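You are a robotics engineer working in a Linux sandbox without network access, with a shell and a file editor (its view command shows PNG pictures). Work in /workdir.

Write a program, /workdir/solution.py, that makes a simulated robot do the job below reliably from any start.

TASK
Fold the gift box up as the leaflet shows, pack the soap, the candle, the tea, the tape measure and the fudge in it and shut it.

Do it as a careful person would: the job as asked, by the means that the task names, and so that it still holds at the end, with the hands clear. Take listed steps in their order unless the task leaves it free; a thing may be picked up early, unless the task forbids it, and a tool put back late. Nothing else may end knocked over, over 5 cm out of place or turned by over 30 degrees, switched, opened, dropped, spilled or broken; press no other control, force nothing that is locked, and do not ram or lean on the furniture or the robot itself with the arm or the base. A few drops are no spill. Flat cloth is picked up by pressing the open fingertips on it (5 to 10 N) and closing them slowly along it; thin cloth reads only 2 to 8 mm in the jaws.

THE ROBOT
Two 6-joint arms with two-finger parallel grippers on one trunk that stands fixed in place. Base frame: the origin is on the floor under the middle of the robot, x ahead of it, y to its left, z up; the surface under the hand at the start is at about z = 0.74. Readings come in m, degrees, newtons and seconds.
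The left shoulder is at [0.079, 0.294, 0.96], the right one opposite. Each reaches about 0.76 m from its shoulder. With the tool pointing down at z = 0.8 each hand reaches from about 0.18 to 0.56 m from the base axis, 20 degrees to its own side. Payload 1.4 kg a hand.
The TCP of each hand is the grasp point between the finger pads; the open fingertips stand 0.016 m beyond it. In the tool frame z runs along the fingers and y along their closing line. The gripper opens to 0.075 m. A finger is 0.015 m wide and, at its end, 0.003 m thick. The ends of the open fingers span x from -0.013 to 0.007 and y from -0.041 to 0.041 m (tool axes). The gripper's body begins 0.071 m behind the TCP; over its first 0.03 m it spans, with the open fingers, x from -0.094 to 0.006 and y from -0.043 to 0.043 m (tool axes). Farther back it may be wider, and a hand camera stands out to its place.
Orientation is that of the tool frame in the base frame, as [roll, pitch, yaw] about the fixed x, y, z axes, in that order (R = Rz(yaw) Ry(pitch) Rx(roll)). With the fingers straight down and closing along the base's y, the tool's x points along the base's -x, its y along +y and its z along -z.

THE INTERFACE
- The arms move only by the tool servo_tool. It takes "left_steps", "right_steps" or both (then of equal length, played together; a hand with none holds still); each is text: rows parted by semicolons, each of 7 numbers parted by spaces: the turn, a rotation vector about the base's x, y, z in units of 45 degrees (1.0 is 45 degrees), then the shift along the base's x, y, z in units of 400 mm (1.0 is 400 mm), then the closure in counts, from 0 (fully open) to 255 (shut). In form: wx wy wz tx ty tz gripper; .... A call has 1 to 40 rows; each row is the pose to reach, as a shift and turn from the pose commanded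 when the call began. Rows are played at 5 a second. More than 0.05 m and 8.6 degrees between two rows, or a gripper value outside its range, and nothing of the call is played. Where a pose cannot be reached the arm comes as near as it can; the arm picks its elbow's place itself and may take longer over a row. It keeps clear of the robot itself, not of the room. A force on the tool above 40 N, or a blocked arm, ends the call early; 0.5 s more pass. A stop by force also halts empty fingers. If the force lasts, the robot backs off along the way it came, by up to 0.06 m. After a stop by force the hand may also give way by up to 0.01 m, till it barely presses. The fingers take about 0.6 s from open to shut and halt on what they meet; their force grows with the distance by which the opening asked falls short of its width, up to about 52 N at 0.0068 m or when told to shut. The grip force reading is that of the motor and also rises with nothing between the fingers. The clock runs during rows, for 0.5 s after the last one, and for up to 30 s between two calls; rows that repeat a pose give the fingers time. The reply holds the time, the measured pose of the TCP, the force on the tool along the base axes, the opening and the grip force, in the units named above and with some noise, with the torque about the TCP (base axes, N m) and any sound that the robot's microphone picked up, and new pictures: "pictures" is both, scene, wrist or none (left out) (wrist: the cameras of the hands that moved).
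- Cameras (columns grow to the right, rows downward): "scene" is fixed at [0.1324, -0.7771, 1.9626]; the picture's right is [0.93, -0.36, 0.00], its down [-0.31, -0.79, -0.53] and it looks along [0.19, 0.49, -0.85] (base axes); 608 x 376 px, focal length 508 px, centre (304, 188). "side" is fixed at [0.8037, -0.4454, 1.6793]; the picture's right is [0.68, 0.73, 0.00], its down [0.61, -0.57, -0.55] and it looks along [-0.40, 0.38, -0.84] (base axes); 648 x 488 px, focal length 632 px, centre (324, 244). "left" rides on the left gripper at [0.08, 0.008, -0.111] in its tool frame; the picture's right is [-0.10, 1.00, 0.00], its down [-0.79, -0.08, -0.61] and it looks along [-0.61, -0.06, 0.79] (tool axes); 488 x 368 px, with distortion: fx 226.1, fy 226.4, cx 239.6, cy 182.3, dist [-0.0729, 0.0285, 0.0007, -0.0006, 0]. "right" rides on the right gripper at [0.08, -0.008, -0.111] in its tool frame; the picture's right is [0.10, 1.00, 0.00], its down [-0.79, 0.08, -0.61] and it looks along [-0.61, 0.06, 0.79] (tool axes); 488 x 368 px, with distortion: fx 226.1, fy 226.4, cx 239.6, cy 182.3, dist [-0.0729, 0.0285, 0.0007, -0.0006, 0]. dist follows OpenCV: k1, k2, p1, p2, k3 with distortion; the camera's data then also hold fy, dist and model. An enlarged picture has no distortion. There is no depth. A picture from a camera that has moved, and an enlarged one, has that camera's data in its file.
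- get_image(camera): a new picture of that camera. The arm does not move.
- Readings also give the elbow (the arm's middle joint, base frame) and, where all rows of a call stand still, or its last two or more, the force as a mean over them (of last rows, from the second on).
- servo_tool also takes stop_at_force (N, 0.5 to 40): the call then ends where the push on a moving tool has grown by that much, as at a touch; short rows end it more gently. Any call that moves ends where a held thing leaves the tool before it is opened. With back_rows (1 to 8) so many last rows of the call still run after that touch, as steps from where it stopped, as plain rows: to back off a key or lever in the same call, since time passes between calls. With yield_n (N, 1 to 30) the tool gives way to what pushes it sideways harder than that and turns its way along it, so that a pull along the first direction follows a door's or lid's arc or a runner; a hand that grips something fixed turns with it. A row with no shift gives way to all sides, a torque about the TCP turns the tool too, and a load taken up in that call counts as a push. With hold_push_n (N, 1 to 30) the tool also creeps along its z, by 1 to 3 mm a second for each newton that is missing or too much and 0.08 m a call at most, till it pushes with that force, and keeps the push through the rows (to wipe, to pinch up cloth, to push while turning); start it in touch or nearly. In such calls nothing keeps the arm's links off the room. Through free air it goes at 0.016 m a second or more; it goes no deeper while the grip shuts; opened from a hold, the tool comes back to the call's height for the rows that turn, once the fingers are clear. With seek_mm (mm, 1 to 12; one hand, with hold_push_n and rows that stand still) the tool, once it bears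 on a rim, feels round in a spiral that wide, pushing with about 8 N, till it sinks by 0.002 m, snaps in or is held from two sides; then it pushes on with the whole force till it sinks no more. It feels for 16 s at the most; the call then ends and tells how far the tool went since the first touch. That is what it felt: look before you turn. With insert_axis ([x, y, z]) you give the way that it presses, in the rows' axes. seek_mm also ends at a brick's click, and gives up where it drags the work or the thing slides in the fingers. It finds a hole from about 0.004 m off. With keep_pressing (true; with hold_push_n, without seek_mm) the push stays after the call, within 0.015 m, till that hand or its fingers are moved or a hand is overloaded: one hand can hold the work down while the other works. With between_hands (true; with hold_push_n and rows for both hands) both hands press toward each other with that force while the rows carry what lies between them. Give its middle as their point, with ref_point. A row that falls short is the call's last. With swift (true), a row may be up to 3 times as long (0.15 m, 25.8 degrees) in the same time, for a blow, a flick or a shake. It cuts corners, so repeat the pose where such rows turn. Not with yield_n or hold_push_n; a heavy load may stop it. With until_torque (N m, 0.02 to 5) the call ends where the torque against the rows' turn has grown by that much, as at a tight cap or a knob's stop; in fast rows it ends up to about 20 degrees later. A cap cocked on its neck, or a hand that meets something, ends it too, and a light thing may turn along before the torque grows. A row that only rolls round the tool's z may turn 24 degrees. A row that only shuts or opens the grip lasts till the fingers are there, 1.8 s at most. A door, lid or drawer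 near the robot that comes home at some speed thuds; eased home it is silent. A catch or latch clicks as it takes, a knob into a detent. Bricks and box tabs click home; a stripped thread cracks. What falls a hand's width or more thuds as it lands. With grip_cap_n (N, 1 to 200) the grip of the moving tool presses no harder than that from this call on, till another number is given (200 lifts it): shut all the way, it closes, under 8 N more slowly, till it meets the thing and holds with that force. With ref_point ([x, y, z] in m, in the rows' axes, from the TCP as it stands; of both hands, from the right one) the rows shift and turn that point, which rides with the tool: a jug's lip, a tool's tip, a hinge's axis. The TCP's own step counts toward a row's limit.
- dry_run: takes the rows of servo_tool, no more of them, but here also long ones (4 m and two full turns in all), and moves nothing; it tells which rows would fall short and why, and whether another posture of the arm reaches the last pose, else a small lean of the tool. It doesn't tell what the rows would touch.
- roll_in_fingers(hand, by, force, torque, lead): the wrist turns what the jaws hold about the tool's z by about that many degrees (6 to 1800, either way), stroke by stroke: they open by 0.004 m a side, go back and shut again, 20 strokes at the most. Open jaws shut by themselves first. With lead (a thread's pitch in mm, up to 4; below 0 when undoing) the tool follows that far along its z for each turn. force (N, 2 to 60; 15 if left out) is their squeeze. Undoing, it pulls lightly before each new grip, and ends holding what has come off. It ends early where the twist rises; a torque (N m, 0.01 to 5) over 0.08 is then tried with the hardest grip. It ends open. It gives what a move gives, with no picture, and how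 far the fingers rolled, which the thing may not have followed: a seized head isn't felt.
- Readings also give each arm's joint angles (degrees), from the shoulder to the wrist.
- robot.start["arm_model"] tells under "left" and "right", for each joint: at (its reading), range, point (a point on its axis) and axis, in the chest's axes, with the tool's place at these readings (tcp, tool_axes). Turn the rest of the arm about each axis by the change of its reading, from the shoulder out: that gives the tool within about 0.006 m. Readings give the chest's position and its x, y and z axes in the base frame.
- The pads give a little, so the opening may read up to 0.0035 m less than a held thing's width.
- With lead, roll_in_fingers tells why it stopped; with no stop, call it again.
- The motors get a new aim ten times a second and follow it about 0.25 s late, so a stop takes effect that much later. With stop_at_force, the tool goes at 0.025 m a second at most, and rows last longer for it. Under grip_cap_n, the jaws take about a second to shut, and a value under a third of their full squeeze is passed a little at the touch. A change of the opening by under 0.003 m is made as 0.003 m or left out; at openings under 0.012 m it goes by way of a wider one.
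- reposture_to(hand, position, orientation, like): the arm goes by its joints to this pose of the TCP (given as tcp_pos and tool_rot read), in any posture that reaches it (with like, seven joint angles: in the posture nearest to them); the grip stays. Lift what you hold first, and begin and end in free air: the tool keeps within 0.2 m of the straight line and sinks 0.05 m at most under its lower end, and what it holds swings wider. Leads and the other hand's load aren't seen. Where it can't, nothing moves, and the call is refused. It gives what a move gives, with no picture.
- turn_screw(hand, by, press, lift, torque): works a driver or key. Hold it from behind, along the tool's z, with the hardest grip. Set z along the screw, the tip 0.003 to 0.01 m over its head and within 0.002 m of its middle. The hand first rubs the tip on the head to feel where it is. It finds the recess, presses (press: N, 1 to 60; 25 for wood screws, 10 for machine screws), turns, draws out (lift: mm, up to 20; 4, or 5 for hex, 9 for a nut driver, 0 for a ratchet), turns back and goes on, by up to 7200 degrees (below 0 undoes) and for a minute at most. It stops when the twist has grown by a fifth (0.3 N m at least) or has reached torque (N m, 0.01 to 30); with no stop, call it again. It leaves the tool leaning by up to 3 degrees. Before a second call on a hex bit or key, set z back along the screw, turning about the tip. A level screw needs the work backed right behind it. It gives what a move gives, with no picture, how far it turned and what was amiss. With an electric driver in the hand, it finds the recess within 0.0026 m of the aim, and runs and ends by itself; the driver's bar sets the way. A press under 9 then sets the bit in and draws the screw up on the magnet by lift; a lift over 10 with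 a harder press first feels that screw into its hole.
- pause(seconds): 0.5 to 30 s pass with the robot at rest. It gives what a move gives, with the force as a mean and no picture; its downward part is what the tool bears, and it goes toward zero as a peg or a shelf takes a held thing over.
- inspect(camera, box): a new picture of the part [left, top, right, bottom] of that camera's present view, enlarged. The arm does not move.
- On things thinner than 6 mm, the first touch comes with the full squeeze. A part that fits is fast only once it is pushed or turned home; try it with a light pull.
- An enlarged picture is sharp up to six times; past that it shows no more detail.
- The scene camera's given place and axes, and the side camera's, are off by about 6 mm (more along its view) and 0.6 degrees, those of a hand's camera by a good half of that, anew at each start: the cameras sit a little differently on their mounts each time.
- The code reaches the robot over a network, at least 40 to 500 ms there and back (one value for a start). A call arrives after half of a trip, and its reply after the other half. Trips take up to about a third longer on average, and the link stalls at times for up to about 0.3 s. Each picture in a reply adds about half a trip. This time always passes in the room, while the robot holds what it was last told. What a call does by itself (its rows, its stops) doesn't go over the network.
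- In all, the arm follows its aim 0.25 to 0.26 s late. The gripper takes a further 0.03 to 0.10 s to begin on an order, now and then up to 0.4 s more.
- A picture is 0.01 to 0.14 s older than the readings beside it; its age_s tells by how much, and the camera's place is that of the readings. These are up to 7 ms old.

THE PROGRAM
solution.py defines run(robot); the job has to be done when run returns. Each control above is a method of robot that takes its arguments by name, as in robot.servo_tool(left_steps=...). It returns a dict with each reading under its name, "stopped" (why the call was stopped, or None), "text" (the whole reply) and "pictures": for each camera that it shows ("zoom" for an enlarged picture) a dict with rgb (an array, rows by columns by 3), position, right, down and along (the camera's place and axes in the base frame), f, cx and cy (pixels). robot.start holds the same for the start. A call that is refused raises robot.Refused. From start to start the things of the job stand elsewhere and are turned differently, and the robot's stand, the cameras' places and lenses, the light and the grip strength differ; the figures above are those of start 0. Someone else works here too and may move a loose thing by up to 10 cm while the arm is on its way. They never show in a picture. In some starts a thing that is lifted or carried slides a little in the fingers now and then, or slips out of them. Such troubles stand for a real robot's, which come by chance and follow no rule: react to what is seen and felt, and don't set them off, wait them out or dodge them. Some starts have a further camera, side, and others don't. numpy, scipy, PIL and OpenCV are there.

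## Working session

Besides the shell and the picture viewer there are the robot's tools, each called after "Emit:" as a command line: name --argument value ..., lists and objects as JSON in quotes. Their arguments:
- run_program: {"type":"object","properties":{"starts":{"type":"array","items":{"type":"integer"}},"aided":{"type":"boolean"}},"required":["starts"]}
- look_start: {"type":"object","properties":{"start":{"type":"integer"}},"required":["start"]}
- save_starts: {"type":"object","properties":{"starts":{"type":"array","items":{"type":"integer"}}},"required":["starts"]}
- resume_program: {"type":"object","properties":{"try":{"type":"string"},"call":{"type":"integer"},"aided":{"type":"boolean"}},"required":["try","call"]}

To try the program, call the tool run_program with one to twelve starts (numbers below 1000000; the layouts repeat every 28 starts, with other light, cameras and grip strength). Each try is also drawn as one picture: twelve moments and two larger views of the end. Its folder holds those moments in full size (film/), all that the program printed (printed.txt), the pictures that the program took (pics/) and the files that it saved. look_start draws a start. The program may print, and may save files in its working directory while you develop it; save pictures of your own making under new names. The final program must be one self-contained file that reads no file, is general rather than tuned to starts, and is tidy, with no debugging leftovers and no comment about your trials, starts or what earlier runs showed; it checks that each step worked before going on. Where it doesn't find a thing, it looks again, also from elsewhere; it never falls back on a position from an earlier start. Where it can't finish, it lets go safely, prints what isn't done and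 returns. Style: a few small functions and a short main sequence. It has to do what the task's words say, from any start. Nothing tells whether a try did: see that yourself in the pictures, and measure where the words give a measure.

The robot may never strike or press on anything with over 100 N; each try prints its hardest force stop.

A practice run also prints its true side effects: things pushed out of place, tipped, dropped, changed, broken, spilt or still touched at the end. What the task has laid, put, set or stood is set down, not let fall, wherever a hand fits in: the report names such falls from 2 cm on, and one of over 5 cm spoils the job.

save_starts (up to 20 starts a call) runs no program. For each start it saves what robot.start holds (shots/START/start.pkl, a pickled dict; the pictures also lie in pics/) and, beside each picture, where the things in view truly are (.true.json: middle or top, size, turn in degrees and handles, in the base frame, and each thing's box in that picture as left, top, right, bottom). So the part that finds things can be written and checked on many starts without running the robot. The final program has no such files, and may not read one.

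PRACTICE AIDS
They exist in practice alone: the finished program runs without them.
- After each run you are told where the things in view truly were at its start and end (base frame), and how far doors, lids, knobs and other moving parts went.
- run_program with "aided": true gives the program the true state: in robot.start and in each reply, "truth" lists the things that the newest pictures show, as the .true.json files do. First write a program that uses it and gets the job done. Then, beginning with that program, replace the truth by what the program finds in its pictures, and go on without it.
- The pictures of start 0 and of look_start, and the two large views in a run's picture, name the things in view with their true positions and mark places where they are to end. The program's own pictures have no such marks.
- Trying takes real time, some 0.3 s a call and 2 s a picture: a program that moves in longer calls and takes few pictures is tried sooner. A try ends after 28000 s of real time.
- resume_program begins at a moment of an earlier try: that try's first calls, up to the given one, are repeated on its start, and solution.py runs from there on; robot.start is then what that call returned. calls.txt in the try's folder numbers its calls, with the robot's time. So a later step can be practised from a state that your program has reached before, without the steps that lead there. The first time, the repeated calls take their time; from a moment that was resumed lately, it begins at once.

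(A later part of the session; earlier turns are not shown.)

```bash
cd /workdir; cat dev/plan.py dev/slide.py
```

```text
# ---------------------------------------------------------------- what is in the way

BODY = np.array([[[-.2, 0, .79], [.179, .435, .885]], [[-.2, .235, .8], [.122, .365, 1.06]], [[-.2, 0, .8], [.125, .06, 2]]])
SAFE = .085
TUCKED = np.radians([0, -10, 10, -20, 0, 0])


def hand_blocks(width):
    """The hand behind its fingertips, as blocks in their frame: slices of the wedge-shaped fingers, the body, the motor and the camera."""
    d, half = np.linspace(.021, .086, 6), max(.043, width / 2 + .033)
    wedge = np.stack([vec(-.003 - .9 * d, -width / 2 - .002 - .36 * d, -d), vec(.006, width / 2 + .002 + .36 * d, .013 - d)], 1)
    return np.r_[wedge, [[(-.095, -half, -.116), (.006, half, -.086)], [(-.076, -.031, -.215), (-.014, .031, -.116)], [(.06, -.024, -.155), (.108, .024, -.115)]]]


def hand_points(width):
    return np.array([corner for block in hand_blocks(width)[[1, 3, 6, 7, 8]] for corner in itertools.product(*block.T)])


def outside(P, block):
    return norm(np.maximum(np.maximum(block[0] - P, P - block[1]), 0))


def arm_points(arm, q, width, as_read=False):
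    """Balls that stand for the fingertips, the hand and the arm up to its elbow: centres and radii."""
    F = frames(arm.hand, q) if as_read else [arm.stand @ T for T in frames(arm.hand, q + arm.offset)]
    hand = apply(F[5] @ FLANGE @ TIP, np.vstack([[(0, width / 2, -.01), (0, -width / 2, -.01)], hand_points(width)]))
    links = [apply(F[4], [(0, 0, 0), (.05, 0, 0), (0, 0, .074)]), apply(F[2], [(.18, 0, .06), (.1, 0, .06), (0, 0, 0)])]
    return np.concatenate([hand] + links, -2), np.r_[np.zeros(hand.shape[-2]), .04, .038, .05, .045, .045, .05]


def off_leaflet(job, P):
    u, v, z = np.moveaxis(apply(inv(job.leaflet), P), -1, 0)
    return np.maximum(abs(u) - .22, .3 * z - v)


def off_things(job, P):
    """How far points lie from the things on the table, where they are low enough to meet them."""
    gap = np.ones(P.shape[:-1])
    for name, T in job.things.items():
        gap = np.minimum(gap, norm(P[..., :2] - T[:2, 3]) - THINGS[name].radius)
    return np.where(P[..., 2] < .026, gap, 1)


def off_body(arm, q):
    """How far the arm keeps from the robot's board, shoulders and pole."""
    P, r = arm_points(arm, q, WIDE, True)
    P[..., 1] = abs(P[..., 1])
    return np.min([(outside(P, block) - r).min(-1) for block in BODY], 0)


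def room(job, hand, q, width):
    """How far the arm keeps from the robot and the leaflet; below 0 too where it meets the table or a thing."""
    P, r = arm_points(job.arms[hand], q, width)
    gap = (off_leaflet(job, P) - .015 - r).min(-1)
    near = (P[..., 0] - r).min(-1) < BODY[0, 1, 0] + .06
    gap[near] = np.minimum(gap[near], off_body(job.arms[hand], q[near]))
    gap[gap <= 0] = -1
    return np.where(((P[..., 2] - r)[..., 2:].min(-1) < .002) | (off_things(job, P[..., 2:-6, :]).min(-1) < 0), -1, gap)


def between_arms(job, q):
    (A, ra), (B, rb) = (arm_points(job.arms[hand], q[hand], job.arms[hand].width) for hand in SIDE)
    return (norm(A[..., :, None, :] - B[..., None, :, :]) - ra[:, None] - rb).min((-1, -2))


def ease(job, hand, T, width=.03, force=0):
    """How freely the arm takes these poses and presses down there: the degrees left to its joints, or 2 mm of room for each."""
    q = job.arms[hand].solve(T)
    score = leeway(q)
    able = score > 0
    score[able] = np.minimum(score[able], room(job, hand, q[able], width) / .002 + 4)
    if force:
        give, strain = giving(hand, q[able], down(force))
        score[able] = np.min([score[able], leeway(q[able] + give) + 2, 60 * (1.1 - strain), off_body(job.arms[hand], q[able] + give) / .001], 0)
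    return score


def clear_of_box(T, width, points):
    P = apply(inv(T), points)
    return min(outside(P, block).min() for block in hand_blocks(width))


def travel(job, hand, T, width=None, height=SAFE):
    """Go by the joints to a pose in free air, high over the table on the way and tucked in if need be."""
    arm = job.arms[hand]
    start, end = arm.solve(arm.goal), arm.solve(T)
    width = arm.width if width is None else width
    routes = []
    for via in ([], [np.r_[(start[0] + end[0]) / 2, TUCKED[1:]]], [np.r_[start[0], TUCKED[1:]], np.r_[end[0], TUCKED[1:]]]):
        stops = [start] + via + [end]
        Q = np.vstack([start] + [np.linspace(a, b, 2 + int(abs(b - a).max() / .1))[1:] for a, b in zip(stops, stops[1:])])
        for _ in range(12):
            P, r = arm_points(arm, Q, WIDE)
            Q[(P[..., 2] - r).min(-1) < height, 1] -= .025
        other = job.arms[OTHER[hand]]
        over_table = np.minimum(job.ends[1] - P[..., 1] - r, P[..., 1] - r - job.ends[0]).min(-1) + .04
        gap = np.min([room(job, hand, Q, WIDE), between_arms(job, {hand: Q, other.hand: other.q}) - .02, over_table], 0)
        routes.append((min(gap.min(), gap[0], gap[-1], .03) - min(gap[0], gap[-1], .03) - .002 * len(via), Q))
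    Q = max(routes, key=lambda route: route[0])[1]
    arm.trim = FREE
    job.play(hand, [(P, width, FREE) for P in arm.place(Q)] + [(T, width, FREE)])


def out_of_sight(arm, eye):
    """The swing to its side at which the tucked arm hides the least of the table from a camera."""
    swings = SIDE[arm.hand] * np.radians(np.arange(60, 121, 15))
    P, r = arm_points(arm, vec(swings, *TUCKED[1:]), WIDE)
    rays = vec(*np.meshgrid(np.linspace(.25, .6, 8), np.linspace(-.3, .3, 13)), 0).reshape(-1, 1, 1, 3) - eye
    hidden = (norm(np.cross(rays, P - eye)) / norm(rays) < r + .02).any(-1).mean(0)
    return swings[np.argmin(hidden + .1 * abs(swings))]


def rest(job, hand):
    arm = job.arms[hand]
    if arm.push.any():
        back_off(job, hand)
    T = arm.place(np.r_[job.aside[hand], TUCKED[1:]])
    if apart(T, arm.goal)[0] > .01:
        travel(job, hand, T)


def back_off(job, hand, width=None, by=0.):
    """Let off any push, open the jaws so far, draw them back and lift them over the box."""
    arm = job.arms[hand]
    width = arm.width if width is None else width
    easing = [(arm.goal, arm.width, arm.push * part) for part in (.6, .3, 0)] + [(arm.goal, width, FREE)]
    out = arm.goal @ shift(z=-by)
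    above = shift(z=max(0, .07 - out[2, 3] + width / 2 * abs(out[2, 1]))) @ out
    job.play(hand, easing + job.line(hand, out, above, step=.015, width=width), grip_cap_n=200)


def lift_hands(job):
    for hand, arm in job.arms.items():
        if arm.goal[2, 3] < .065:
            back_off(job, hand, min(WIDE, job.opening(hand) + .015))


@contextlib.contextmanager
def attempt(job, hand, turned=(), slid=.008):
    """Try a move on the box. If the robot is stopped in it, lift the hands clear. Then see what it did, and count it if it did nothing."""
    before, done = dict(job.angles), not turned
    try:
        yield
    except Trouble as trouble:
        log('trying again:', str(trouble)[:60])
        done = False
        lift_hands(job)
    look_at_box(job, hand, turned, slid)
    job.mishaps = 0 if done or any(job.angles[name] > before[name] + 2 for name in turned) else job.mishaps + 1


def upright(hand, p, yaw=None, lean=0., most=35, steady=False):
    """Fingers down on points p, leaning back toward the shoulder as far as the reach asks for; if steady, alike along a track."""
    d = p[..., :2] - SHOULDER[hand][:2]
    way = np.degrees(np.arctan2(d[..., 1], d[..., 0]))
    lean = np.clip((norm(d) - .43 + .5 * p[..., 2]) * 250, lean, most)
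    lean = lean.max(0) if steady else lean
    return pose(p) @ spin('z', way) @ spin('y', -lean) @ spin('z', 0 if yaw is None else yaw - way) @ DOWN


# ---------------------------------------------------------------- where to have the box for a step


class Way:
    """One way to do a step: a hand, its key poses for any box poses, and the box's points that need the table under them."""

    def __init__(self, hand, poses, width=.03, cost=0., rests=(BALANCE,), forces=(), **how):
        self.hand, self.width, self.cost, self.rests, self.forces = hand, width, cost, rests, forces
        self.poses = poses if callable(poses) else lambda B: B[..., None, :, :] @ poses
        self.__dict__.update(how)

    def score(self, job, B):
        able = np.flatnonzero(apply(B, self.rests)[..., 0].min(-1) > job.edge + .025)
        T = self.poses(B[able])
        for k in range(T.shape[1]):
            reached = leeway(job.arms[self.hand].solve(T[:, k])) > 0
            able, T = able[reached], T[reached]
        score = np.full(len(B), -99.)
        if len(able):
            eases = [ease(job, self.hand, P, self.width, force) for P, force in itertools.zip_longest(np.moveaxis(T, 1, 0), self.forces)]
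            score[able] = np.where(np.min(eases, 0) > 0, np.min(eases, 0).clip(max=20) - self.cost, -99)
        return score


def imagined(job, **angles):
    """The job as it will be when these creases are folded."""
    job = copy.copy(job)
    job.angles = {**job.angles, **angles}
    return job


def best(job, ways):
    if not ways:
        raise Trouble('no way to do the next step')
    scores = [way.score(job, job.box[None])[0] for way in ways]
    return ways[np.argmax(scores + RANDOM.uniform(0, 2 * job.mishaps, len(ways)) * np.greater(scores, 2))], max(scores)


def on_the_way(A, B, n=8, part=1):
    """Box poses from A to each of B, turning about the box's balance point."""
    t = np.linspace(0, part, n + 1)
    a, b = apply(A, BALANCE), apply(B, BALANCE)[..., None, :]
    p = a + t[:, None] * (b - a)
    return planar(p[..., 0], p[..., 1], heading(A) + t * wrap(heading(B) - heading(A))[..., None]) @ shift(y=-BALANCE[1])


def lies_well(job, B):
    P = apply(B, rim(job.angles, .06))
    return ((apply(B, BALANCE)[..., 0] > job.edge + .045) & (off_leaflet(job, P).min(-1) > .03)
            & (off_things(job, P * (1, 1, 0)).min(-1) > .015) & (P[..., 0].min(-1) > .08) & (P[..., 1].min(-1) > job.ends[0]) & (P[..., 1].max(-1) < job.ends[1]))


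def in_both_hands_reach(job, B):
    base, lid = apply(B, (0, 0, 0)), apply(B, (0, .227, 0))
    return (norm((base - SHOULDER[job.front])[..., :2]) < .61) & (norm((lid - SHOULDER[OTHER[job.front]])[..., :2]) < .63) & (lid[..., 0] > job.edge + .01)


def find_spot(job, steps):
    """The box pose near the present one that suits all these steps best, as do the poses round it, and how well."""
    x, y, turn = np.meshgrid(job.edge + np.arange(.04, .33, .018), np.arange(-.3, .31, .025), job.square + np.arange(-80, 81, 8))
    B = planar(x.ravel(), y.ravel(), turn.ravel()) @ shift(y=-BALANCE[1])
    grips = wall_grips(job)
    score = np.where(True if grips else in_both_hands_reach(job, B), np.full(len(B), 12.), -99)
    score[score > 0] -= 99 * ~lies_well(job, B[score > 0])
    for ways in steps + [grips] * bool(grips):
        top = np.full(len(B), -99.)
        for way in sorted(ways, key=lambda way: way.cost):
            left = (score > 0) & (top < np.minimum(score, 20 - way.cost))
            top[left] = np.maximum(top[left], way.score(job, B[left]))
        score = np.minimum(score, top)
    around = minimum_filter(score.clip(-3).reshape(x.shape), footprint=generate_binary_structure(3, 1)).ravel()
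    score = np.where(score > 0, (score + around) / 2, -99)
    far = norm(apply(B, BALANCE) - apply(job.box, BALANCE)) + abs(wrap(heading(B) - heading(job.box))) * .003
    top = np.argsort(20 * far - score)[:200]
    k = top[np.argmax((score - 20 * far)[top] - 50 * ~lies_well(job, on_the_way(job.box, B[top])[:, 3:]).all(-1))]
    return B[k], score[k]


# ---------------------------------------------------------------- sliding the box about

SLACK = .012
PRESS_POINTS = ([('base', x, y) for x in (-.04, 0, .04) for y in (-.045, 0, .045)]
                + [('LID', x, y) for x in (-.04, 0, .04) for y in (.03, .085, .13)]
                + [(name, x, .025) for name in ('FW', 'IW', 'LF') for x in (-.045, .045)])


def press_points(job):
    """Points of the box that lie flat on the table, in its frame."""
    frames = folded(job.angles)
    P = np.array([apply(frames[name], (x, y, CARD / 2)) for name, x, y in PRESS_POINTS if frames[name][2, 2] > .998])
    return P[off_things(job, apply(job.box, P)) > .01]


def plan_drag(job, path):
    """A point for each hand to press on, and how many poses of the path they can lead the box through."""
    points = press_points(job)
    P = apply(path, points)
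    raised = rim(job.angles)
    raised = raised[raised[:, 2] > .012]
    able, q = {}, {}
    for hand, arm in job.arms.items():
        T = upright(hand, P, most=40, steady=True)
        q[hand] = arm.solve(T)
        able[hand] = np.minimum(ease(job, hand, T, 0, 15), ease(job, hand, shift(z=.06) @ T, 0)) - 99 * (P[..., 0] < job.edge + .02)
        if len(raised):
            able[hand] -= 99 * np.array([[clear_of_box(tip, 0, apply(B, raised)) < .008 for tip in tips] for B, tips in zip(path, T)])
    gap = between_arms(job, {'left': q['left'][:, :, None], 'right': q['right'][:, None]})
    score = np.minimum(np.minimum(able['left'][:, :, None], able['right'][:, None]), (gap - .03) / .003)
    span = norm(points[:, None] - points)
    score = np.minimum.accumulate(score - 99 * (span < .15))
    n = (score > 1).sum(0)
    i, j = np.unravel_index(np.argmax(10 * n + .5 * np.where(score > 1, score, 10).min(0).clip(0, 10) + 12 * span.clip(0, .3)
                                      + RANDOM.uniform(0, 3 * job.mishaps, n.shape)), n.shape)
    return {'left': points[i], 'right': points[j]}, n[i, j]


def drag(job, tracks, force):
    """Press shut fingertips on something flat and lead them along their tracks: they grip it better than the table does."""
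    poses = {hand: upright(hand, P, most=40, steady=True) for hand, P in tracks.items()}
    for hand in sorted(poses, key=lambda hand: apart(job.arms[hand].goal, poses[hand][0])[0]):
        travel(job, hand, shift(z=.07) @ poses[hand][0], 0)
        job.move(hand, shift(z=.008) @ poses[hand][0], step=.02)
    paths = {}
    for hand, T in poses.items():
        way = np.gradient(tracks[hand], axis=0)
        pulls = np.c_[.47 * force * way / (norm(way)[:, None] + .0005), 0 * way]
        paths[hand] = ([(T[0], 0, push) for push in [FREE] + job.arms[hand].pressing(T[0], down(force))]
                       + [(P, 0, down(force) + pull) for P, pull in zip(T, pulls)] + [(T[-1], 0, down(force) + pulls[-1])] * 2
                       + [(T[-1], 0, down(force) * part) for part in (1, .6, .3, 0)]
                       + [(shift(z=z) @ T[-1], 0, FREE) for z in (.01, .03, .05, .07)])
    job.play_together(paths)


def wall_grips(job):
    """The ways to hold the box by a wall that stands."""
    ways, frames = [], folded(job.angles)
    for name in ('RS', 'LS', 'FW'):
        if job.angles[name] > 60 and (name != 'FW' or tilt(job, 'IW') > 170):
            card = rim(job.angles, .01, without=[name, 'WT', 'IW'])
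            for along, yaw, slant in itertools.product((-.05, 0, .05), (0, 180), (-15, 0, 15, 30)):
                T = frames[name] @ shift(along, .029, .0035 * (name == 'FW')) @ spin('x', 90) @ spin('z', yaw) @ spin('y', slant)
                if clear_of_box(T, .04, card) > .005:
                    ways += [Way(hand, np.array([T, shift(z=.05) @ T]), .04, abs(slant) * .05) for hand in SIDE]
    return ways


def lead_by_wall(job, way, spot):
    hand = way.hand
    T = way.poses(on_the_way(job.box, spot, 3 + int((apart(job.box, spot) / (.015, .05)).max())))
    rest(job, OTHER[hand])
    travel(job, hand, T[0, 1], way.width, height=.075)
    job.move(hand, T[0, 0], step=.015)
    job.play(hand, [(T[0, 0], 0, FREE)] * 5 + [(P, 0, FREE) for P in T[:, 0]] + [(T[-1, 0], 0, FREE)] * 2, grip_cap_n=200); note(job, 'led')
    job.box = spot
    back_off(job, hand, .03)


def slide_box(job, spot):
    """Slide the box toward the spot as far as one hold goes: by a wall if one stands, else pressed down by both hands."""
    path = on_the_way(job.box, spot, 10)
    scores = {way: np.minimum.accumulate(way.score(job, path)) for way in wall_grips(job)}
    way = max(scores, key=lambda way: (scores[way] > 1).sum() + .1 * scores[way].clip(0, 9).mean(), default=None)
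    if way and (n := (scores[way] > 1).sum()) > 2:
        log('lead %d/11 by' % n, way.hand, I_(way.poses(np.eye(4))[0, :3, 3] * 1000))
        with attempt(job, way.hand, slid=.012):
            lead_by_wall(job, way, path[n - 1])
        return
    points, n = plan_drag(job, path)
    log('drag %d/11 by' % n, *[I_(p[:2] * 1000) for p in points.values()])
    if n < 2:
        raise Trouble('no hold to slide the box by')
    for hand in SIDE:
        rest(job, hand)
    far = max(norm(apply(path[n - 1], p) - apply(path[0], p)) for p in points.values())
    path = on_the_way(job.box, path[n - 1], 3 + int(far / .008), 1 + SLACK / (far + .003))
    tracks = {hand: apply(path, p) for hand, p in points.items()}
    with attempt(job, 'left', slid=.02):
        try:
            drag(job, tracks, (16, 12, 9)[job.mishaps % 3])
        finally:
            job.box = path[np.argmin(sum(norm((P - job.arms[hand].tip()[:3, 3])[:, :2]) for hand, P in tracks.items()))]


def arrange(job, steps, later=list):
    """Have the box where these steps can be done, if possible the later ones too, and return the way for each."""
    spot = None
    for _ in range(10):
        ways, scores = zip(*(best(job, ways) for ways in steps()))
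        if min(scores) > (4 + 3 * min(job.mishaps, 2) if spot is None else 2):
            return ways
        if spot is None:
            spot, score = find_spot(job, steps() + later())
            if score < 4:
                spot, score = max((spot, score + 3), find_spot(job, steps()), key=lambda found: found[1])
            log('spot %s %.0f score %.1f (here %.1f)' % (spot[:2, 3].round(3), heading(spot), score, min(scores)))
            if score < min(scores) + 2 and min(scores) > 0:
                return ways
            if score < 0:
                break
        slide_box(job, spot)
    raise Trouble('found no place for the box that suits the next step')
```

```bash
cd /workdir; cat dev/fold.py dev/look.py dev/job.py tmp/e.py
```

```text
# ---------------------------------------------------------------- folding a panel up between the fingers

BEND = {'RS': 156, 'LS': 156, 'IW': 45, 'RLW': 167, 'LLW': 167, 'LF': 170}
STANDS = {'RS': 79, 'LS': 79, 'IW': 4.5, 'RLW': 87, 'LLW': 87, 'LF': 87}


def unit(degrees):
    return np.array([0, np.cos(np.radians(degrees)), np.sin(np.radians(degrees))])


def tilt(job, name):
    return job.angles[name] + job.angles['WT'] * (name == 'IW')


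def tilted(name, angle):
    """The angles of the creases that bend when a panel is tilted so far; the inner wall has two."""
    return {'WT': angle / 2, 'IW': angle / 2} if name == 'IW' else {name: angle}


class Straddle:
    """The hand astride a crease, closing across it. Points are in the crease's frame, with y outward and z up."""

    def __init__(self, job, name, along, flip, slant):
        self.name = name
        self.crease = folded({**job.angles, **tilted(name, 0)})[next(iter(tilted(name, 0)))] @ shift(along)
        self.turn = spin('z', 90 - 90 * flip) @ spin('y', -slant)

    def edge(self, angle):
        """The lower corner of the panel's free edge."""
        return (self.name == 'IW') * WIDTH['WT'] * unit(angle / 2) + WIDTH[self.name] * unit(angle) + CARD / 2 * unit(angle - 90)

    def jaws(self, B, inner, lean, opening, *forces):
        """Pose, opening and push, given the inner fingertip's place and the lean toward the inside."""
        H = B @ self.crease
        T = H @ pose(inner + opening / 2 * unit(lean) + (0, 0, .003 * max(0, unit(lean)[2]))) @ spin('x', 180 + lean) @ self.turn
        return T, opening, FREE + wrench(T, *((apply(H, p), H[:3, :3] @ f) for p, f in forces))


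class Stroke(Straddle):
    """One fingertip holds the card down inside a crease, while the other finger brings the panel up and over.

    The panel's edge cannot slide on the pad until it stands steeply to the closing line, so at first the
    hand rolls with it. A flat panel thus rises only a little; the next stroke gets farther round it."""

    def __init__(self, job, name, along, flip, slant, most):
        super().__init__(job, name, along, flip, slant)
        self.start = tilt(job, name)
        self.flat = self.edge(self.start)[2] < .0045
        free = WIDE - self.edge(self.start)[1]
        self.most = min(most, 30 if self.flat else 90)
        self.plan(max(.012, free / 2 - .002) if self.flat else np.clip(free - .008, .012, WIDTH[name] + .008))

    def plan(self, inside):
        """The panel's angles and the hand's leans, with the inner fingertip so far inside the crease."""
        self.inner, self.steps, most, width = np.array([0, -inside, CARD / 2]), [], self.most, WIDTH[self.name]
        grip = 0 if self.flat else (self.edge(self.start) - self.inner)[2]
        for angle in np.arange(self.start, BEND[self.name] + 1.75, 3.5):
            span, over = self.edge(angle) - self.inner, .8 * width * unit(angle) + CARD / 2 * unit(angle - 90) - self.inner
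            rolling = np.degrees(np.arctan2(span[2], span[1]) - np.arcsin(min(1, grip / norm(span))))
            if (rolling > most + 1 and angle - most < 58) or (angle - 90 > most and (inside * unit(most)[2] < .019 or inside < width * unit(180 - angle)[1] + .005)):
                break
            lean = min(most, max(rolling, angle - 85))
            self.steps.append((angle, lean if angle < 130 else min(lean, np.degrees(np.arctan2(over[2], over[1])))))

    def touch(self, angle, lean):
        """Where the outer finger meets the panel."""
        beyond = (self.edge(angle) - self.inner) @ unit(lean + 90) / (unit(angle) @ unit(lean + 90))
        return self.edge(angle) - unit(angle) * (beyond if angle - 90 > lean else 0)

    def row(self, B, angle, lean, opening=None, force=23):
        outer, bend = self.touch(angle, lean), min(1, (angle - self.start) / 12)
        lift = CREASE / norm(outer) * bend * unit(angle + 90)
        return self.jaws(B, self.inner, lean, opening or (outer - self.inner) @ unit(lean), (outer, lift), (self.inner, (0, -4 * bend, -force) - lift))


def strokes(job, name):
    ways, card = [], rim(job.angles, .01, without=[name, 'IW', 'WT'])
    span = {'RS': .045, 'LS': .045, 'IW': 0}.get(name, .03)
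    for along, flip, slant, most in itertools.product({-span, 0, span}, (1, -1), (-24, -12, 0, 12, 24), (38, 30)):
        stroke = Stroke(job, name, along, flip, slant, most)
        steepest = max(stroke.steps, key=lambda step: step[::-1])
        first, last = (stroke.row(np.eye(4), *step, WIDE)[0] for step in (stroke.steps[0], steepest))
        keys = np.array([first, stroke.row(np.eye(4), *steepest)[0], shift(z=.06) @ first, last @ shift(z=-.04)])
        gap = min(clear_of_box(T, width, card) for T, width in zip(keys, (WIDE, .03, WIDE, WIDE)))
        if gap > 0:
            cost = abs(along) * 30 + (slant / 12) ** 2 + (38 - most) * .5 + 500 * max(0, .006 - gap)
            rests = apply(stroke.crease, [stroke.inner, stroke.edge(0) * stroke.flat])
            ways += [Way(hand, keys, .07, cost, rests, [21, 15], stroke=stroke) for hand in SIDE]
    return ways


def close_on_edge(job, hand, stroke):
    """Come down astride the crease and close on the panel's edge. A low panel stops the jaws, which tells where the inner finger stands."""
    first, low = stroke.steps[0], stroke.start < 27
    T, _, push = stroke.row(job.box, first[0], -1 * stroke.flat, WIDE)
    travel(job, hand, shift(z=.07) @ T, WIDE, height=.06)
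    job.move(hand, shift(z=.009) @ T, step=.012)
    job.settle(hand)
    job.plant(hand, T, push)
    note(job, 'pressed %s inside %.0f to %.0f lean %.0f' % (stroke.name, -1000 * stroke.inner[1], *stroke.steps[-1]))
    span = stroke.row(job.box, *first)[1]
    rows = [(T, width, push) if stroke.flat else stroke.row(job.box, *first, width) for width in np.linspace(WIDE, span, 5)]
    rows += [(rows[-1][0], span - (.014 if low else .006), rows[-1][2])] * (5 if low else 2)
    job.play(hand, rows, grip_cap_n=18 if stroke.flat else 14 if stroke.steps[-1][0] < 135 else 20)
    note(job, 'closed')
    if job.opening(hand) < span - .011:
        raise Trouble('the finger missed the edge')
    if low and not stroke.flat:
        stroke.plan(max(.01, job.opening(hand) + .001 - span - stroke.inner[1]))


def make_stroke(job, hand, stroke):
    rest(job, OTHER[hand])
    close_on_edge(job, hand, stroke)
    rows, tight = [stroke.row(job.box, *step) for step in stroke.steps], .014 if stroke.flat else .003
    job.angles.update(tilted(stroke.name, .6 * (stroke.steps[-1][0] - (24 if stroke.name == 'IW' else 12))))
    job.play(hand, [(T, width - tight, push) for T, width, push in rows[1:] + rows[-1:] * 4])
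    note(job, 'top')
    steepest = max(stroke.steps, key=lambda step: step[::-1])
    opening = np.r_[np.arange(stroke.row(job.box, *steepest)[1], WIDE, .004), WIDE]
    job.play(hand, rows[:stroke.steps.index(steepest):-2] + [stroke.row(job.box, *steepest, width, 20) for width in opening])
    back_off(job, hand, WIDE, .04)


def fold_panel(job, name):
    for _ in range(18):
        if tilt(job, name) > STANDS[name]:
            return
        way, = arrange(job, lambda: [strokes(job, name)], lambda: [strokes(imagined(job, **{name: 45}), name)] * (name != 'IW'))
        with attempt(job, way.hand, [name]):
            make_stroke(job, way.hand, way.stroke)
    raise Trouble('the %s does not stay up' % name)


def fold_up(job, *names):
    """Fold these panels up, the handiest first."""
    names = list(names)
    while names:
        names.sort(key=lambda name: best(job, strokes(job, name))[1])
        fold_panel(job, names.pop())


# ---------------------------------------------------------------- looking


def picture(job, camera, about=None):
    """A new view from a camera; of the scene camera, enlarged round these points if any are given."""
    if about is None:
        shot = job.robot.get_image(camera=camera)['pictures'][camera]
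    else:
        uv = job.scene.project(job.sight.camera(job.scene), about)
        corners = np.clip([uv.min(0) - 12, uv.max(0) + 12], 0, job.scene.size).ravel()
        shot = job.robot.inspect(camera=camera, box=[int(v) for v in corners])['pictures']['zoom']
    if camera not in job.gains:
        job.gains[camera] = white_balance(shot['rgb'])
    view = View(camera, shot, job.gains[camera])
    if camera in SIDE:
        view.q = ik(camera, view.given @ inv(job.sight.mounts[camera])) + job.arms[camera].bent() - job.arms[camera].q
    keep_view(job, view, shot)
    return view


def swing_arms(job, swings):
    """Swing both arms, tucked up high, to these angles of their first joints."""
    job.play_together({hand: [(T, WIDE, FREE) for T in arm.place(np.linspace(arm.solve(arm.goal), np.r_[swings[hand], np.radians([0, -8, -6, 0, 0])], 7))]
                       for hand, arm in job.arms.items()})


def calibrate(job, view):
    """Learn from a view of the flat blank how the arm and the camera are off. If the blank has been moved, it is sought anew."""
    sight = job.sight
    before = sight.x.copy(), sight.P.copy()
    for lost in (False, True):
        if lost:
            sight.x[BOX] = search_box(sight, [view], (.15, .15, 40))[0]
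            sight.loosen(BOX, (.02, .02, 3))
        fits, belied = sight.absorb(view).sum(1)
        log('  cal', view.camera, fits, belied, sight.x[BOX], 'wob', np.round(sight.x[WOBBLE] * 1000, 1))
        if belied <= .15 * fits:
            break
        sight.x, sight.P = before[0].copy(), before[1].copy()
    job.box = planar(*sight.x[BOX])
    for hand, arm in job.arms.items():
        arm.correct(stand_pose(sight.x), sight.x[OFFSET[hand]].copy())


def viewpoints(job, hand, view, count=6):
    """Hand poses, as unlike each other as can be, from which the camera sees much of the blank's edge."""
    arm, n = job.arms[hand], 3000
    p = apply(job.box, BALANCE) + RANDOM.uniform((-.3, -.35, .085), (.1, .35, .17), (n, 3))
    T = upright(hand, p) @ spin('x', RANDOM.uniform(-30, 30, n)) @ spin('y', RANDOM.uniform(-25, 25, n)) @ spin('z', RANDOM.uniform(-100, 100, n))
    T = T[ease(job, hand, T, WIDE) > 9]
    uv = view.project(T @ inv(TIP) @ job.sight.mounts[hand], apply(job.box, rim(job.angles))[panel_at(rim(job.angles) * 1.04) < 0])
    shown = ((uv > 10) & (uv < (478, 165))).all(-1).sum(-1)
    T = T[shown >= .55 * shown.max()]
    q, chosen = arm.solve(T), [0]
    for _ in range(count):
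        chosen.append(norm((q[:, None] - q[chosen]) * (1.5, 2, 2, 1.5, 1.5, 1)).min(1).argmax())
    chosen, here = chosen[1:], arm.q
    while chosen:
        k = chosen.pop(abs(q[chosen] - here).max(1).argmin())
        here = q[k]
        yield T[k]


def look_round(job):
    """Views of the whole table: from both hands, high up, and from the scene camera with the arms out of its way."""
    views = []
    for degrees in (5, -32, 45):
        swing_arms(job, {hand: np.radians(side * degrees) for hand, side in SIDE.items()})
        views += [picture(job, hand) for hand in SIDE]
    swing_arms(job, job.aside)
    job.scene = picture(job, 'scene')
    return [job.scene] + views


def search_table(job, views, name):
    T, fit = search_thing(job, views, name, job.edge + np.arange(-.02, .65, .004), np.arange(*job.ends, .004))
    log('  found', name, I_(T[:2, 3] * 1000), '%.0f fit %.2f' % (heading(T), fit))
    if fit < .4:
        raise Trouble('the %s is nowhere to be seen' % name)
    return T


def survey(job):
    """Find the blank, the table, the leaflet and the things, and calibrate both arms on the blank."""
    sight, views = job.sight, look_round(job)
    sight.x[BOX] = find_blank(sight, views[:5])
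    for view in views[:5]:
        calibrate(job, view)
    for hand in SIDE:
        job.edge, job.ends = find_table(sight, views[1:])
        job.leaflet, _ = find_leaflet(sight, views[1:5], job.edge)
        own = [view for view in views if view.camera == hand]
        for T in viewpoints(job, hand, own[0]):
            with contextlib.suppress(Trouble):
                travel(job, hand, T)
            own.append(picture(job, hand))
            calibrate(job, own[-1])
        sight.absorb_tips(own)
        rest(job, hand)
    calibrate(job, picture(job, 'scene', apply(job.box, rim(job.angles))))
    sight.x[WOBBLE] = 0
    job.things = {name: search_table(job, views, name) for name in THINGS}
    job.square = 180 if abs(heading(job.box)) > 90 else 0
    job.front = 'left' if job.square else 'right'


def look_at_box(job, hand, turned=(), slid=.008):
    """See where the box is and how it is folded, after a move that was to turn these panels and may have slid it so far.
    If it does not look as it should, the arms go out of the way and it is sought farther round."""
    sight, found = job.sight, []
    for far in (slid, .07):
        about = apply(job.box, rim(job.angles)) + np.multiply([[(-1, -1, 0)], [(-1, 1, 0)], [(1, -1, 0)], [(1, 1, 0)]], far)
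        views = [picture(job, 'scene', about.reshape(-1, 3)), picture(job, hand)]
        sight.expect(job.box, job.angles, min(far, .02))
        if far > .01:
            sight.x[BOX] = search_box(sight, views[:1], (2 * far, 2 * far, 10 + 400 * far))[0]
        fits, belied = sight.follow(views, turned)
        found.append((fits - 3 * belied, sight.x[BOX].tolist(), sight.x[ANGLES].tolist()))
        job.seen = belied < .2 * fits and fits > 60
        if job.seen:
            break
        log('  unsure', fits, belied)
        for own in SIDE:
            rest(job, own)
    sight.x[WOBBLE] = 0
    _, place, angles = max(found)
    job.box = planar(*place)
    job.angles.update(zip(NAMES, angles), WT=angles[NAMES.index('IW')])


def look_for(job, name, hand):
    """See where a thing is now. True if the hand could stay where it is, False if the thing had to be sought from all round."""
    before, near = job.things[name], np.arange(-.14, .14, .004)
    views = [picture(job, hand)]
    if job.arms[hand].goal[2, 2] > -.9:
        views.append(picture(job, 'scene', apply(before, THINGS[name].outline(.11))))
    T, fit = search_thing(job, views, name, before[0, 3] + near, before[1, 3] + near)
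    log('  sees %.2f' % fit)
    if fit < .55:
        for own in SIDE:
            rest(job, own)
        T = search_table(job, look_round(job), name)
    job.things[name] = planar(*T[:2, 3], heading(before) + wrap(heading(T) - heading(before), THINGS[name].alike) * (THINGS[name].alike > 15))
    return fit >= .55


class Job(Rig):
    """The robot, and what it knows of the table and all that is on it."""

    def __init__(self, robot):
        super().__init__(robot)
        self.sight, self.gains = Sight(robot.start), {}
        eye = np.subtract(robot.start['pictures']['scene']['position'], (0, 0, .74))
        self.aside = {hand: out_of_sight(arm, eye) for hand, arm in self.arms.items()}
        self.angles = dict.fromkeys(PANELS, 0.)
        self.things, self.mishaps = {}, 0


def run(robot):
    stages(robot, ALL)
```

```bash
cd /workdir; cat dev/pack.py dev/lid.py
```

```text
# ---------------------------------------------------------------- moving the things

LOW_HOLD = .008


def grips(name, slants, skews=(0,), shifts=(0,)):
    """Fingertip poses in a thing's frame, across its narrow side, and how much each is worth less."""
    turn, slant, skew, back = (a.ravel() for a in np.meshgrid(np.arange(0, 360, THINGS[name].alike), slants, skews, shifts))
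    G = spin('z', turn) @ shift(-back, 0, LOW_HOLD + abs(slant) * 1e-4) @ spin('z', skew) @ spin('y', -slant) @ DOWN
    return G, abs(slant) * .1 + abs(skew) * .2 + back * 200


def free_of_others(job, name, T, width):
    """Whether the fingers, open so wide, miss the other things."""
    P = apply(T, [(x, y * (width / 2 + .004), 0) for x in (-.015, .006) for y in (1, -1)])
    free = np.ones(T.shape[:-2], bool)
    for other, place in job.things.items():
        if other != name:
            free &= (abs(apply(inv(place), P)[..., :2]) > np.array([THINGS[other].length, THINGS[other].width]) / 2 + .002).any(-1).all(-1)
    return free


def picking(job, name, hand, G):
    T = job.things[name] @ G
    return np.min([ease(job, hand, P, WIDE) for P in (T, T @ shift(z=-.08), shift(z=.06) @ T)], 0) - 10 * ~free_of_others(job, name, T, .07)


def plan_carry(job, name, places, worth, G, cost):
    """The best score, hand, grip and place to take a thing to."""
    found = []
    for hand in SIDE:
        pick = picking(job, name, hand, G)
        for k in np.flatnonzero(pick > 1):
            put = np.minimum(ease(job, hand, places @ G[k], .06), ease(job, hand, shift(z=.06) @ places @ G[k], .06))
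            score = np.where(put > 3, np.minimum(np.minimum(put, pick[k]), 12) - cost[k] + worth, -99)
            found.append((score.max(), hand, G[k], places[score.argmax()]))
    return max(found, key=lambda f: f[0], default=(-99, None, None, None))


def reach_for(job, name, hand, G):
    """Bring the open hand over a thing and look. True if it lies about where the grip was planned for."""
    before = job.things[name]
    rest(job, OTHER[hand])
    travel(job, hand, before @ G @ shift(z=-.08), WIDE)
    return look_for(job, name, hand) and (apart(before, job.things[name]) < (.012, .17)).all()


def carry(job, name, hand, G, place, height):
    """Take a thing to a place, with the fingertips so high on the way. True if it was set down there."""
    thing, arm, done = THINGS[name], job.arms[hand], False
    if not reach_for(job, name, hand, G):
        return False
    T = shift(z=floor_under(job, job.things[name])) @ job.things[name] @ G
    with contextlib.suppress(Slipped):
        job.move(hand, T @ shift(z=-.045), T, step=.012, hold=1)
        job.grip(hand, 0, 7, grip_cap_n=thing.squeeze)
        note(job, 'picked ' + name)
        if abs(job.opening(hand) - thing.width) < .01:
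            x, _, z = (inv(T) @ arm.tip())[:3, 3]
            job.move(hand, shift(z=height) @ T, step=.015)
            T = place @ G @ shift(x, 0, z)
            travel(job, hand, shift(z=height) @ T, height=height)
            job.move(hand, shift(z=.026) @ T, step=.012)
            job.settle(hand); note(job, 'above')
            job.move(hand, T, step=.006, hold=1); note(job, 'down')
            job.things[name], done = planar(*place[:2, 3], heading(place)), True
    job.grip(hand, max(job.opening(hand), thing.width - .002) + .008, 4, grip_cap_n=200)
    out = arm.goal @ shift(z=-.025)
    job.move(hand, out, shift(z=max(0, .09 - out[2, 3])) @ out, step=.012)
    look_for(job, name, hand)
    return done


def draw_nearer(job, name):
    """Pull a thing that no grip reaches toward the robot, with the shut fingertips on the far part of its top, lest it tip."""
    thing, centre = THINGS[name], job.things[name][:3, 3]
    hand = min(SIDE, key=lambda hand: norm(SHOULDER[hand] - centre))
    way = np.degrees(np.arctan2(*(centre - SHOULDER[hand])[1::-1]))
    pulls = apply(spin('z', way + np.arange(-45, 46, 15)), (-.08, 0, 0))
    others = np.vstack([apply(job.box, rim(job.angles))] + [apply(T, THINGS[other].outline()) for other, T in job.things.items() if other != name])
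    gaps = norm((centre + pulls)[:, None] - others).min(-1) - thing.radius
    pull = pulls[np.argmax(gaps.clip(max=.01) - .5 * norm(centre + pulls - SHOULDER[hand]))]
    beyond, lean, roll = (a.ravel() for a in np.meshgrid(np.linspace(-.004, thing.width / 2 - .008, 4), np.arange(30, 63, 2), np.arange(-100, 101, 10)))
    T = pose(centre + (0, 0, HEIGHT) - np.outer(beyond, pull / norm(pull))) @ spin('z', way) @ spin('y', -lean) @ spin('z', roll) @ DOWN
    T, lean, beyond, roll = (a[abs(T[:, 2, 1]) < .64] for a in (T, lean, beyond, roll))  # else the finger's slippery back touches, not its pad
    bare = copy.copy(job)
    bare.things = {other: place for other, place in job.things.items() if other != name}
    score = np.min([ease(bare, hand, pose(d) @ T, 0) for d in (np.zeros(3), pull, (0, 0, .04))], 0)
    k = np.argmax(score.clip(max=5) - .05 * lean + 100 * beyond); T = T[k]
    log('draw', name, 'score %.1f' % score[k], I_(pull * 1000), beyond[k], lean[k], roll[k])
    if score.max() < 0:
        raise Trouble('the %s is out of reach' % name)
    if reach_for(job, name, hand, inv(job.things[name]) @ shift(z=.02) @ T):
        T = pose(job.things[name][:3, 3] - centre) @ T
        job.move(hand, shift(z=.03) @ T, shift(z=.01) @ T, step=.012, width=0, hold=1)
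        job.settle(hand)
        job.press(hand, T, down(4)); note(job, 'on top')
        job.move(hand, pose(pull) @ T, step=.006, push=down(4) + np.r_[25 * pull, 0, 0, 0]); note(job, 'drawn')
        job.things[name] = pose(pull) @ job.things[name]
        job.move(hand, shift(z=.04) @ job.arms[hand].goal, shift(z=.04) @ job.arms[hand].goal @ shift(z=-.04), step=.012)
        job.grip(hand, WIDE, 1)
        look_for(job, name, hand)


def parking(job, name):
    """Places at the table's ends, and what each is worth."""
    x, y, turn = (a.ravel() for a in np.meshgrid(job.edge + np.arange(.06, .34, .015), [.44, .47, .5, .53, .56], np.arange(-60, 300, 30)))
    y = y * np.sign(job.things[name][1, 3])
    P = planar(x, y, turn)
    free = (off_leaflet(job, P[:, :3, 3]) > .1) & (y > job.ends[0] + .06) & (y < job.ends[1] - .06) & (np.hypot(x - .06, abs(y) - .3) < .53)
    free &= norm(P[:, None, :3, 3] - apply(job.box, rim(job.angles))).min(-1) > .06
    for other, place in job.things.items():
        if other != name:
            free &= norm(P[:, :2, 3] - place[:2, 3]) > .092
    way = np.degrees(np.arctan2(abs(y) - .3, x - .06)) * np.sign(y)
    return P[free], (60 * (abs(y) - .53) - 30 * (x - job.edge) - .05 * abs(wrap(turn - way, 180)))[free]


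def clear_table(job):
    """Put the things at the table's ends, where they are in easy reach and out of the blank's way."""
    left = [name for name in THINGS if abs(job.things[name][1, 3]) < .485
            or max(picking(job, name, hand, grips(name, (0, 8, 16))[0]).max() for hand in SIDE) < 8]
    for _ in range(16):
        if not left:
            return look_at_box(job, job.front)
        left.sort(key=lambda name: -abs(job.things[name][1, 3]))
        for name in left:
            score, hand, G, place = plan_carry(job, name, *parking(job, name), *grips(name, (-10, 0, 10, 20, 30, 40, 48), (-25, 0, 25), (0, .012)))
            if score > -50:
                log('park', name, hand, '%.1f' % score, I_(place[:2, 3] * 1000))
                if carry(job, name, hand, G, place, .045):
                    left.remove(name)
                break
        else:
            draw_nearer(job, left[0])
    raise Trouble('the things cannot be cleared away')


def packed(job, name):
    """Whether a thing lies in the box, clear of where the lid's wings and flap go."""
    P = apply(inv(job.box) @ job.things[name], THINGS[name].outline())
    return (abs(P[:, 0]) < .078).all() and (abs(P[:, 1] - .005) < .084).all()


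def placings(job, name):
    """The ways to put a thing in its slot, held so that it can also be picked up."""
    x, y, turn, lean = THINGS[name].slot
    slot = shift(x, y, CARD) @ spin('z', turn) @ shift(z=.001 * (lean != 0) + LOW_HOLD) @ spin('x', lean) @ shift(z=-LOW_HOLD)
    ways = []
    for hand, slant in itertools.product(SIDE, (-8, 0, 8, 16, 24)):
        G, cost = grips(name, [slant])
        pick = picking(job, name, hand, G)
        for flip in (0, 180) * int(pick.max() > 3):
            T = slot @ spin('z', flip) @ G[0]
            ways.append(Way(hand, np.array([T, shift(z=.07) @ T]), .06, cost[0] + max(0, 10 - pick.max()), grip=G[pick.argmax()]))
    return ways


def pack(job, name):
    for _ in range(5):
        way, = arrange(job, lambda: [placings(job, name)], lambda: [placings(job, other) for other in THINGS if not packed(job, other)])
        carry(job, name, way.hand, way.grip, way.poses(job.box)[0] @ inv(way.grip), .072)
        look_at_box(job, way.hand)
        T = inv(job.box) @ job.things[name]; log('placed', name, I_(T[:2, 3] * 1000), '%.0f' % heading(T), 'slot', THINGS[name].slot, packed(job, name))
        if (abs(T[:2, 3]) < .08).all():
            return
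    raise Trouble('the %s is not in the box' % name)


def pack_all(job):
    for name in THINGS:
        pack(job, name)


# ---------------------------------------------------------------- shutting the lid


def swung(job, angle):
    """The panels' frames with the lid swung up so far from the table, 180 being shut."""
    back = np.interp(angle, (0, 40, 95, 130, 180), (0, 27, 62, 84, 90))
    return folded({**job.angles, 'BW': back, 'LID': angle - back})


def wall_holds(job):
    ways = []
    for yaw, slant in itertools.product((0, 180), (-24, -12, 0, 12, 24)):
        T = shift(0, WALL, .027) @ spin('y', slant) @ spin('z', yaw) @ DOWN
        ways.append(Way(job.front, np.array([T, shift(z=.055) @ T]), .04, abs(slant) * .1, [(0, WALL, 0)], [8]))
    return ways


def flap_hold(job, angle, yaw, slant):
    return swung(job, angle)['LF'] @ shift(y=.017) @ spin('x', 90) @ spin('z', yaw) @ spin('y', slant)


def flap_lifts(job):
    ways = []
    for yaw, slant, top in itertools.product((0, 180), (-30, -15, 0, 15), (63, 54, 45)):
        T = np.array([flap_hold(job, angle, yaw, slant) for angle in (0, top / 2, top)])
        ways.append(Way(OTHER[job.front], np.r_[T, T[:2] @ shift(z=-.05)], .04, abs(slant) * .1 + (63 - top) * .3, grip=(yaw, slant), top=top))
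    return ways


def behind_lid(job, B, angle, yaw, slant):
    """The shut fingers on the lid's outside. They slide toward its crease as it comes over, which keeps the box from tipping."""
    L = B @ swung(job, angle)['LID']
    along, lean = np.interp(angle, (0, 115, 165), (.148, .15, .125)), np.interp(angle, (30, 90, 160), (42, 30, 15))
    tip = apply(L, (0, along, -CARD / 2 - .003 * np.cos(np.radians(min(90, angle / 2)))))
    R = (B @ spin('x', -lean) @ spin('y', slant) @ spin('z', yaw) @ DOWN)[:3, :3]
    return pose(tip, R), 0, np.r_[CREASE / along * np.clip(angle / 150, 0, 1) * L[:3, 2], 0, 0, 0]


def lid_sweeps(job):
    ways = []
    for yaw, slant in itertools.product((0, 90, 180, 270), (-30, -15, 0, 15, 30)):
        T = np.array([behind_lid(job, np.eye(4), angle, yaw, slant)[0] for angle in (180, 6, 45, 90, 135)])
        ways.append(Way(OTHER[job.front], np.r_[T, T[:2] @ shift(z=-.06)], 0, abs(slant) * .05, forces=[12], grip=(yaw, slant)))
    return ways


def hold_wall(job, way):
    T, above = way.poses(job.box)
    travel(job, way.hand, above, way.width)
    job.move(way.hand, T, step=.012)
    job.grip(way.hand, 0, 5, grip_cap_n=40)
    job.play(way.hand, [(T, 0, down(force)) for force in (2, 4, 6, 6)])
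    note(job, 'holds wall')


def lift_lid(job, way):
    T = np.array([job.box @ flap_hold(job, angle, *way.grip) for angle in np.arange(0, way.top + 1, 3)])
    travel(job, way.hand, T[0] @ shift(z=-.055), .04)
    job.move(way.hand, T[0], step=.012)
    job.grip(way.hand, 0, 5, grip_cap_n=20)
    job.play(way.hand, [(P, 0, FREE) for P in T] + [(T[-1], 0, FREE)] * 3, pictures='both'); note(job, 'lifted'); fixed_view(job, at=(0, .1, .08), w=130)
    job.play(way.hand, [(P, 0, FREE) for P in T[:int(.35 * len(T)):-2]])
    back_off(job, way.hand, .05, .055)


def sweep_lid(job, way, holder):
    hand = way.hand
    rows = {angle: behind_lid(job, job.box, angle, *way.grip) for angle in range(6, 181, 3)}
    T = rows[6][0]
    travel(job, hand, job.box @ shift(0, .07, .08) @ inv(job.box) @ T, 0, height=.07)
    job.move(hand, job.box @ shift(0, .06, 0) @ inv(job.box) @ T, T, step=.02)
    for a, b in ((6, 60), (60, 90), (90, 118)):
        job.play(hand, [row for angle, row in rows.items() if a <= angle < b], pictures='both'); note(job, 'swept %d' % b); fixed_view(job, at=(0, .05, .08), w=130)
    arm = job.arms[holder]
    job.play(holder, [(arm.goal, 0, FREE)] * 2 + [(arm.goal, .03, FREE)] * 3, grip_cap_n=200)
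    job.move(holder, shift(z=.035) @ arm.goal, job.box @ shift(0, -.08, .05) @ inv(job.box) @ arm.goal, step=.015)
    for a, b in ((118, 140), (140, 160), (160, 170), (170, 181)):
        job.play(hand, [row for angle, row in rows.items() if a <= angle < b], pictures='both'); note(job, 'swept %d' % b); fixed_view(job, at=(0, 0, .06), w=110)
    for f in (6, 12, 20):
        job.play(hand, [(rows[180][0], 0, down(f))] * 4, pictures='both'); note(job, 'pressed %d' % f)
    fixed_view(job, at=(0, 0, .04), w=100)
    job.play(hand, job.line(hand, shift(z=.01) @ rows[180][0], step=.002, hold=2), pictures='both'); note(job, 'eased')
    job.play(hand, job.line(hand, shift(z=.06) @ rows[180][0], step=.01, hold=2), pictures='both'); note(job, 'up')
    fixed_view(job, at=(0, 0, .04), w=100)


def shut_lid(job):
    hold, lift, sweep = arrange(job, lambda: [wall_holds(job), flap_lifts(job), lid_sweeps(job)])
    log('lift', lift.grip, lift.top, 'sweep', sweep.grip)
    hold_wall(job, hold)
    lift_lid(job, lift)
    look_at_box(job, lift.hand, ['BW', 'LID'])
    sweep_lid(job, sweep, hold.hand)
```

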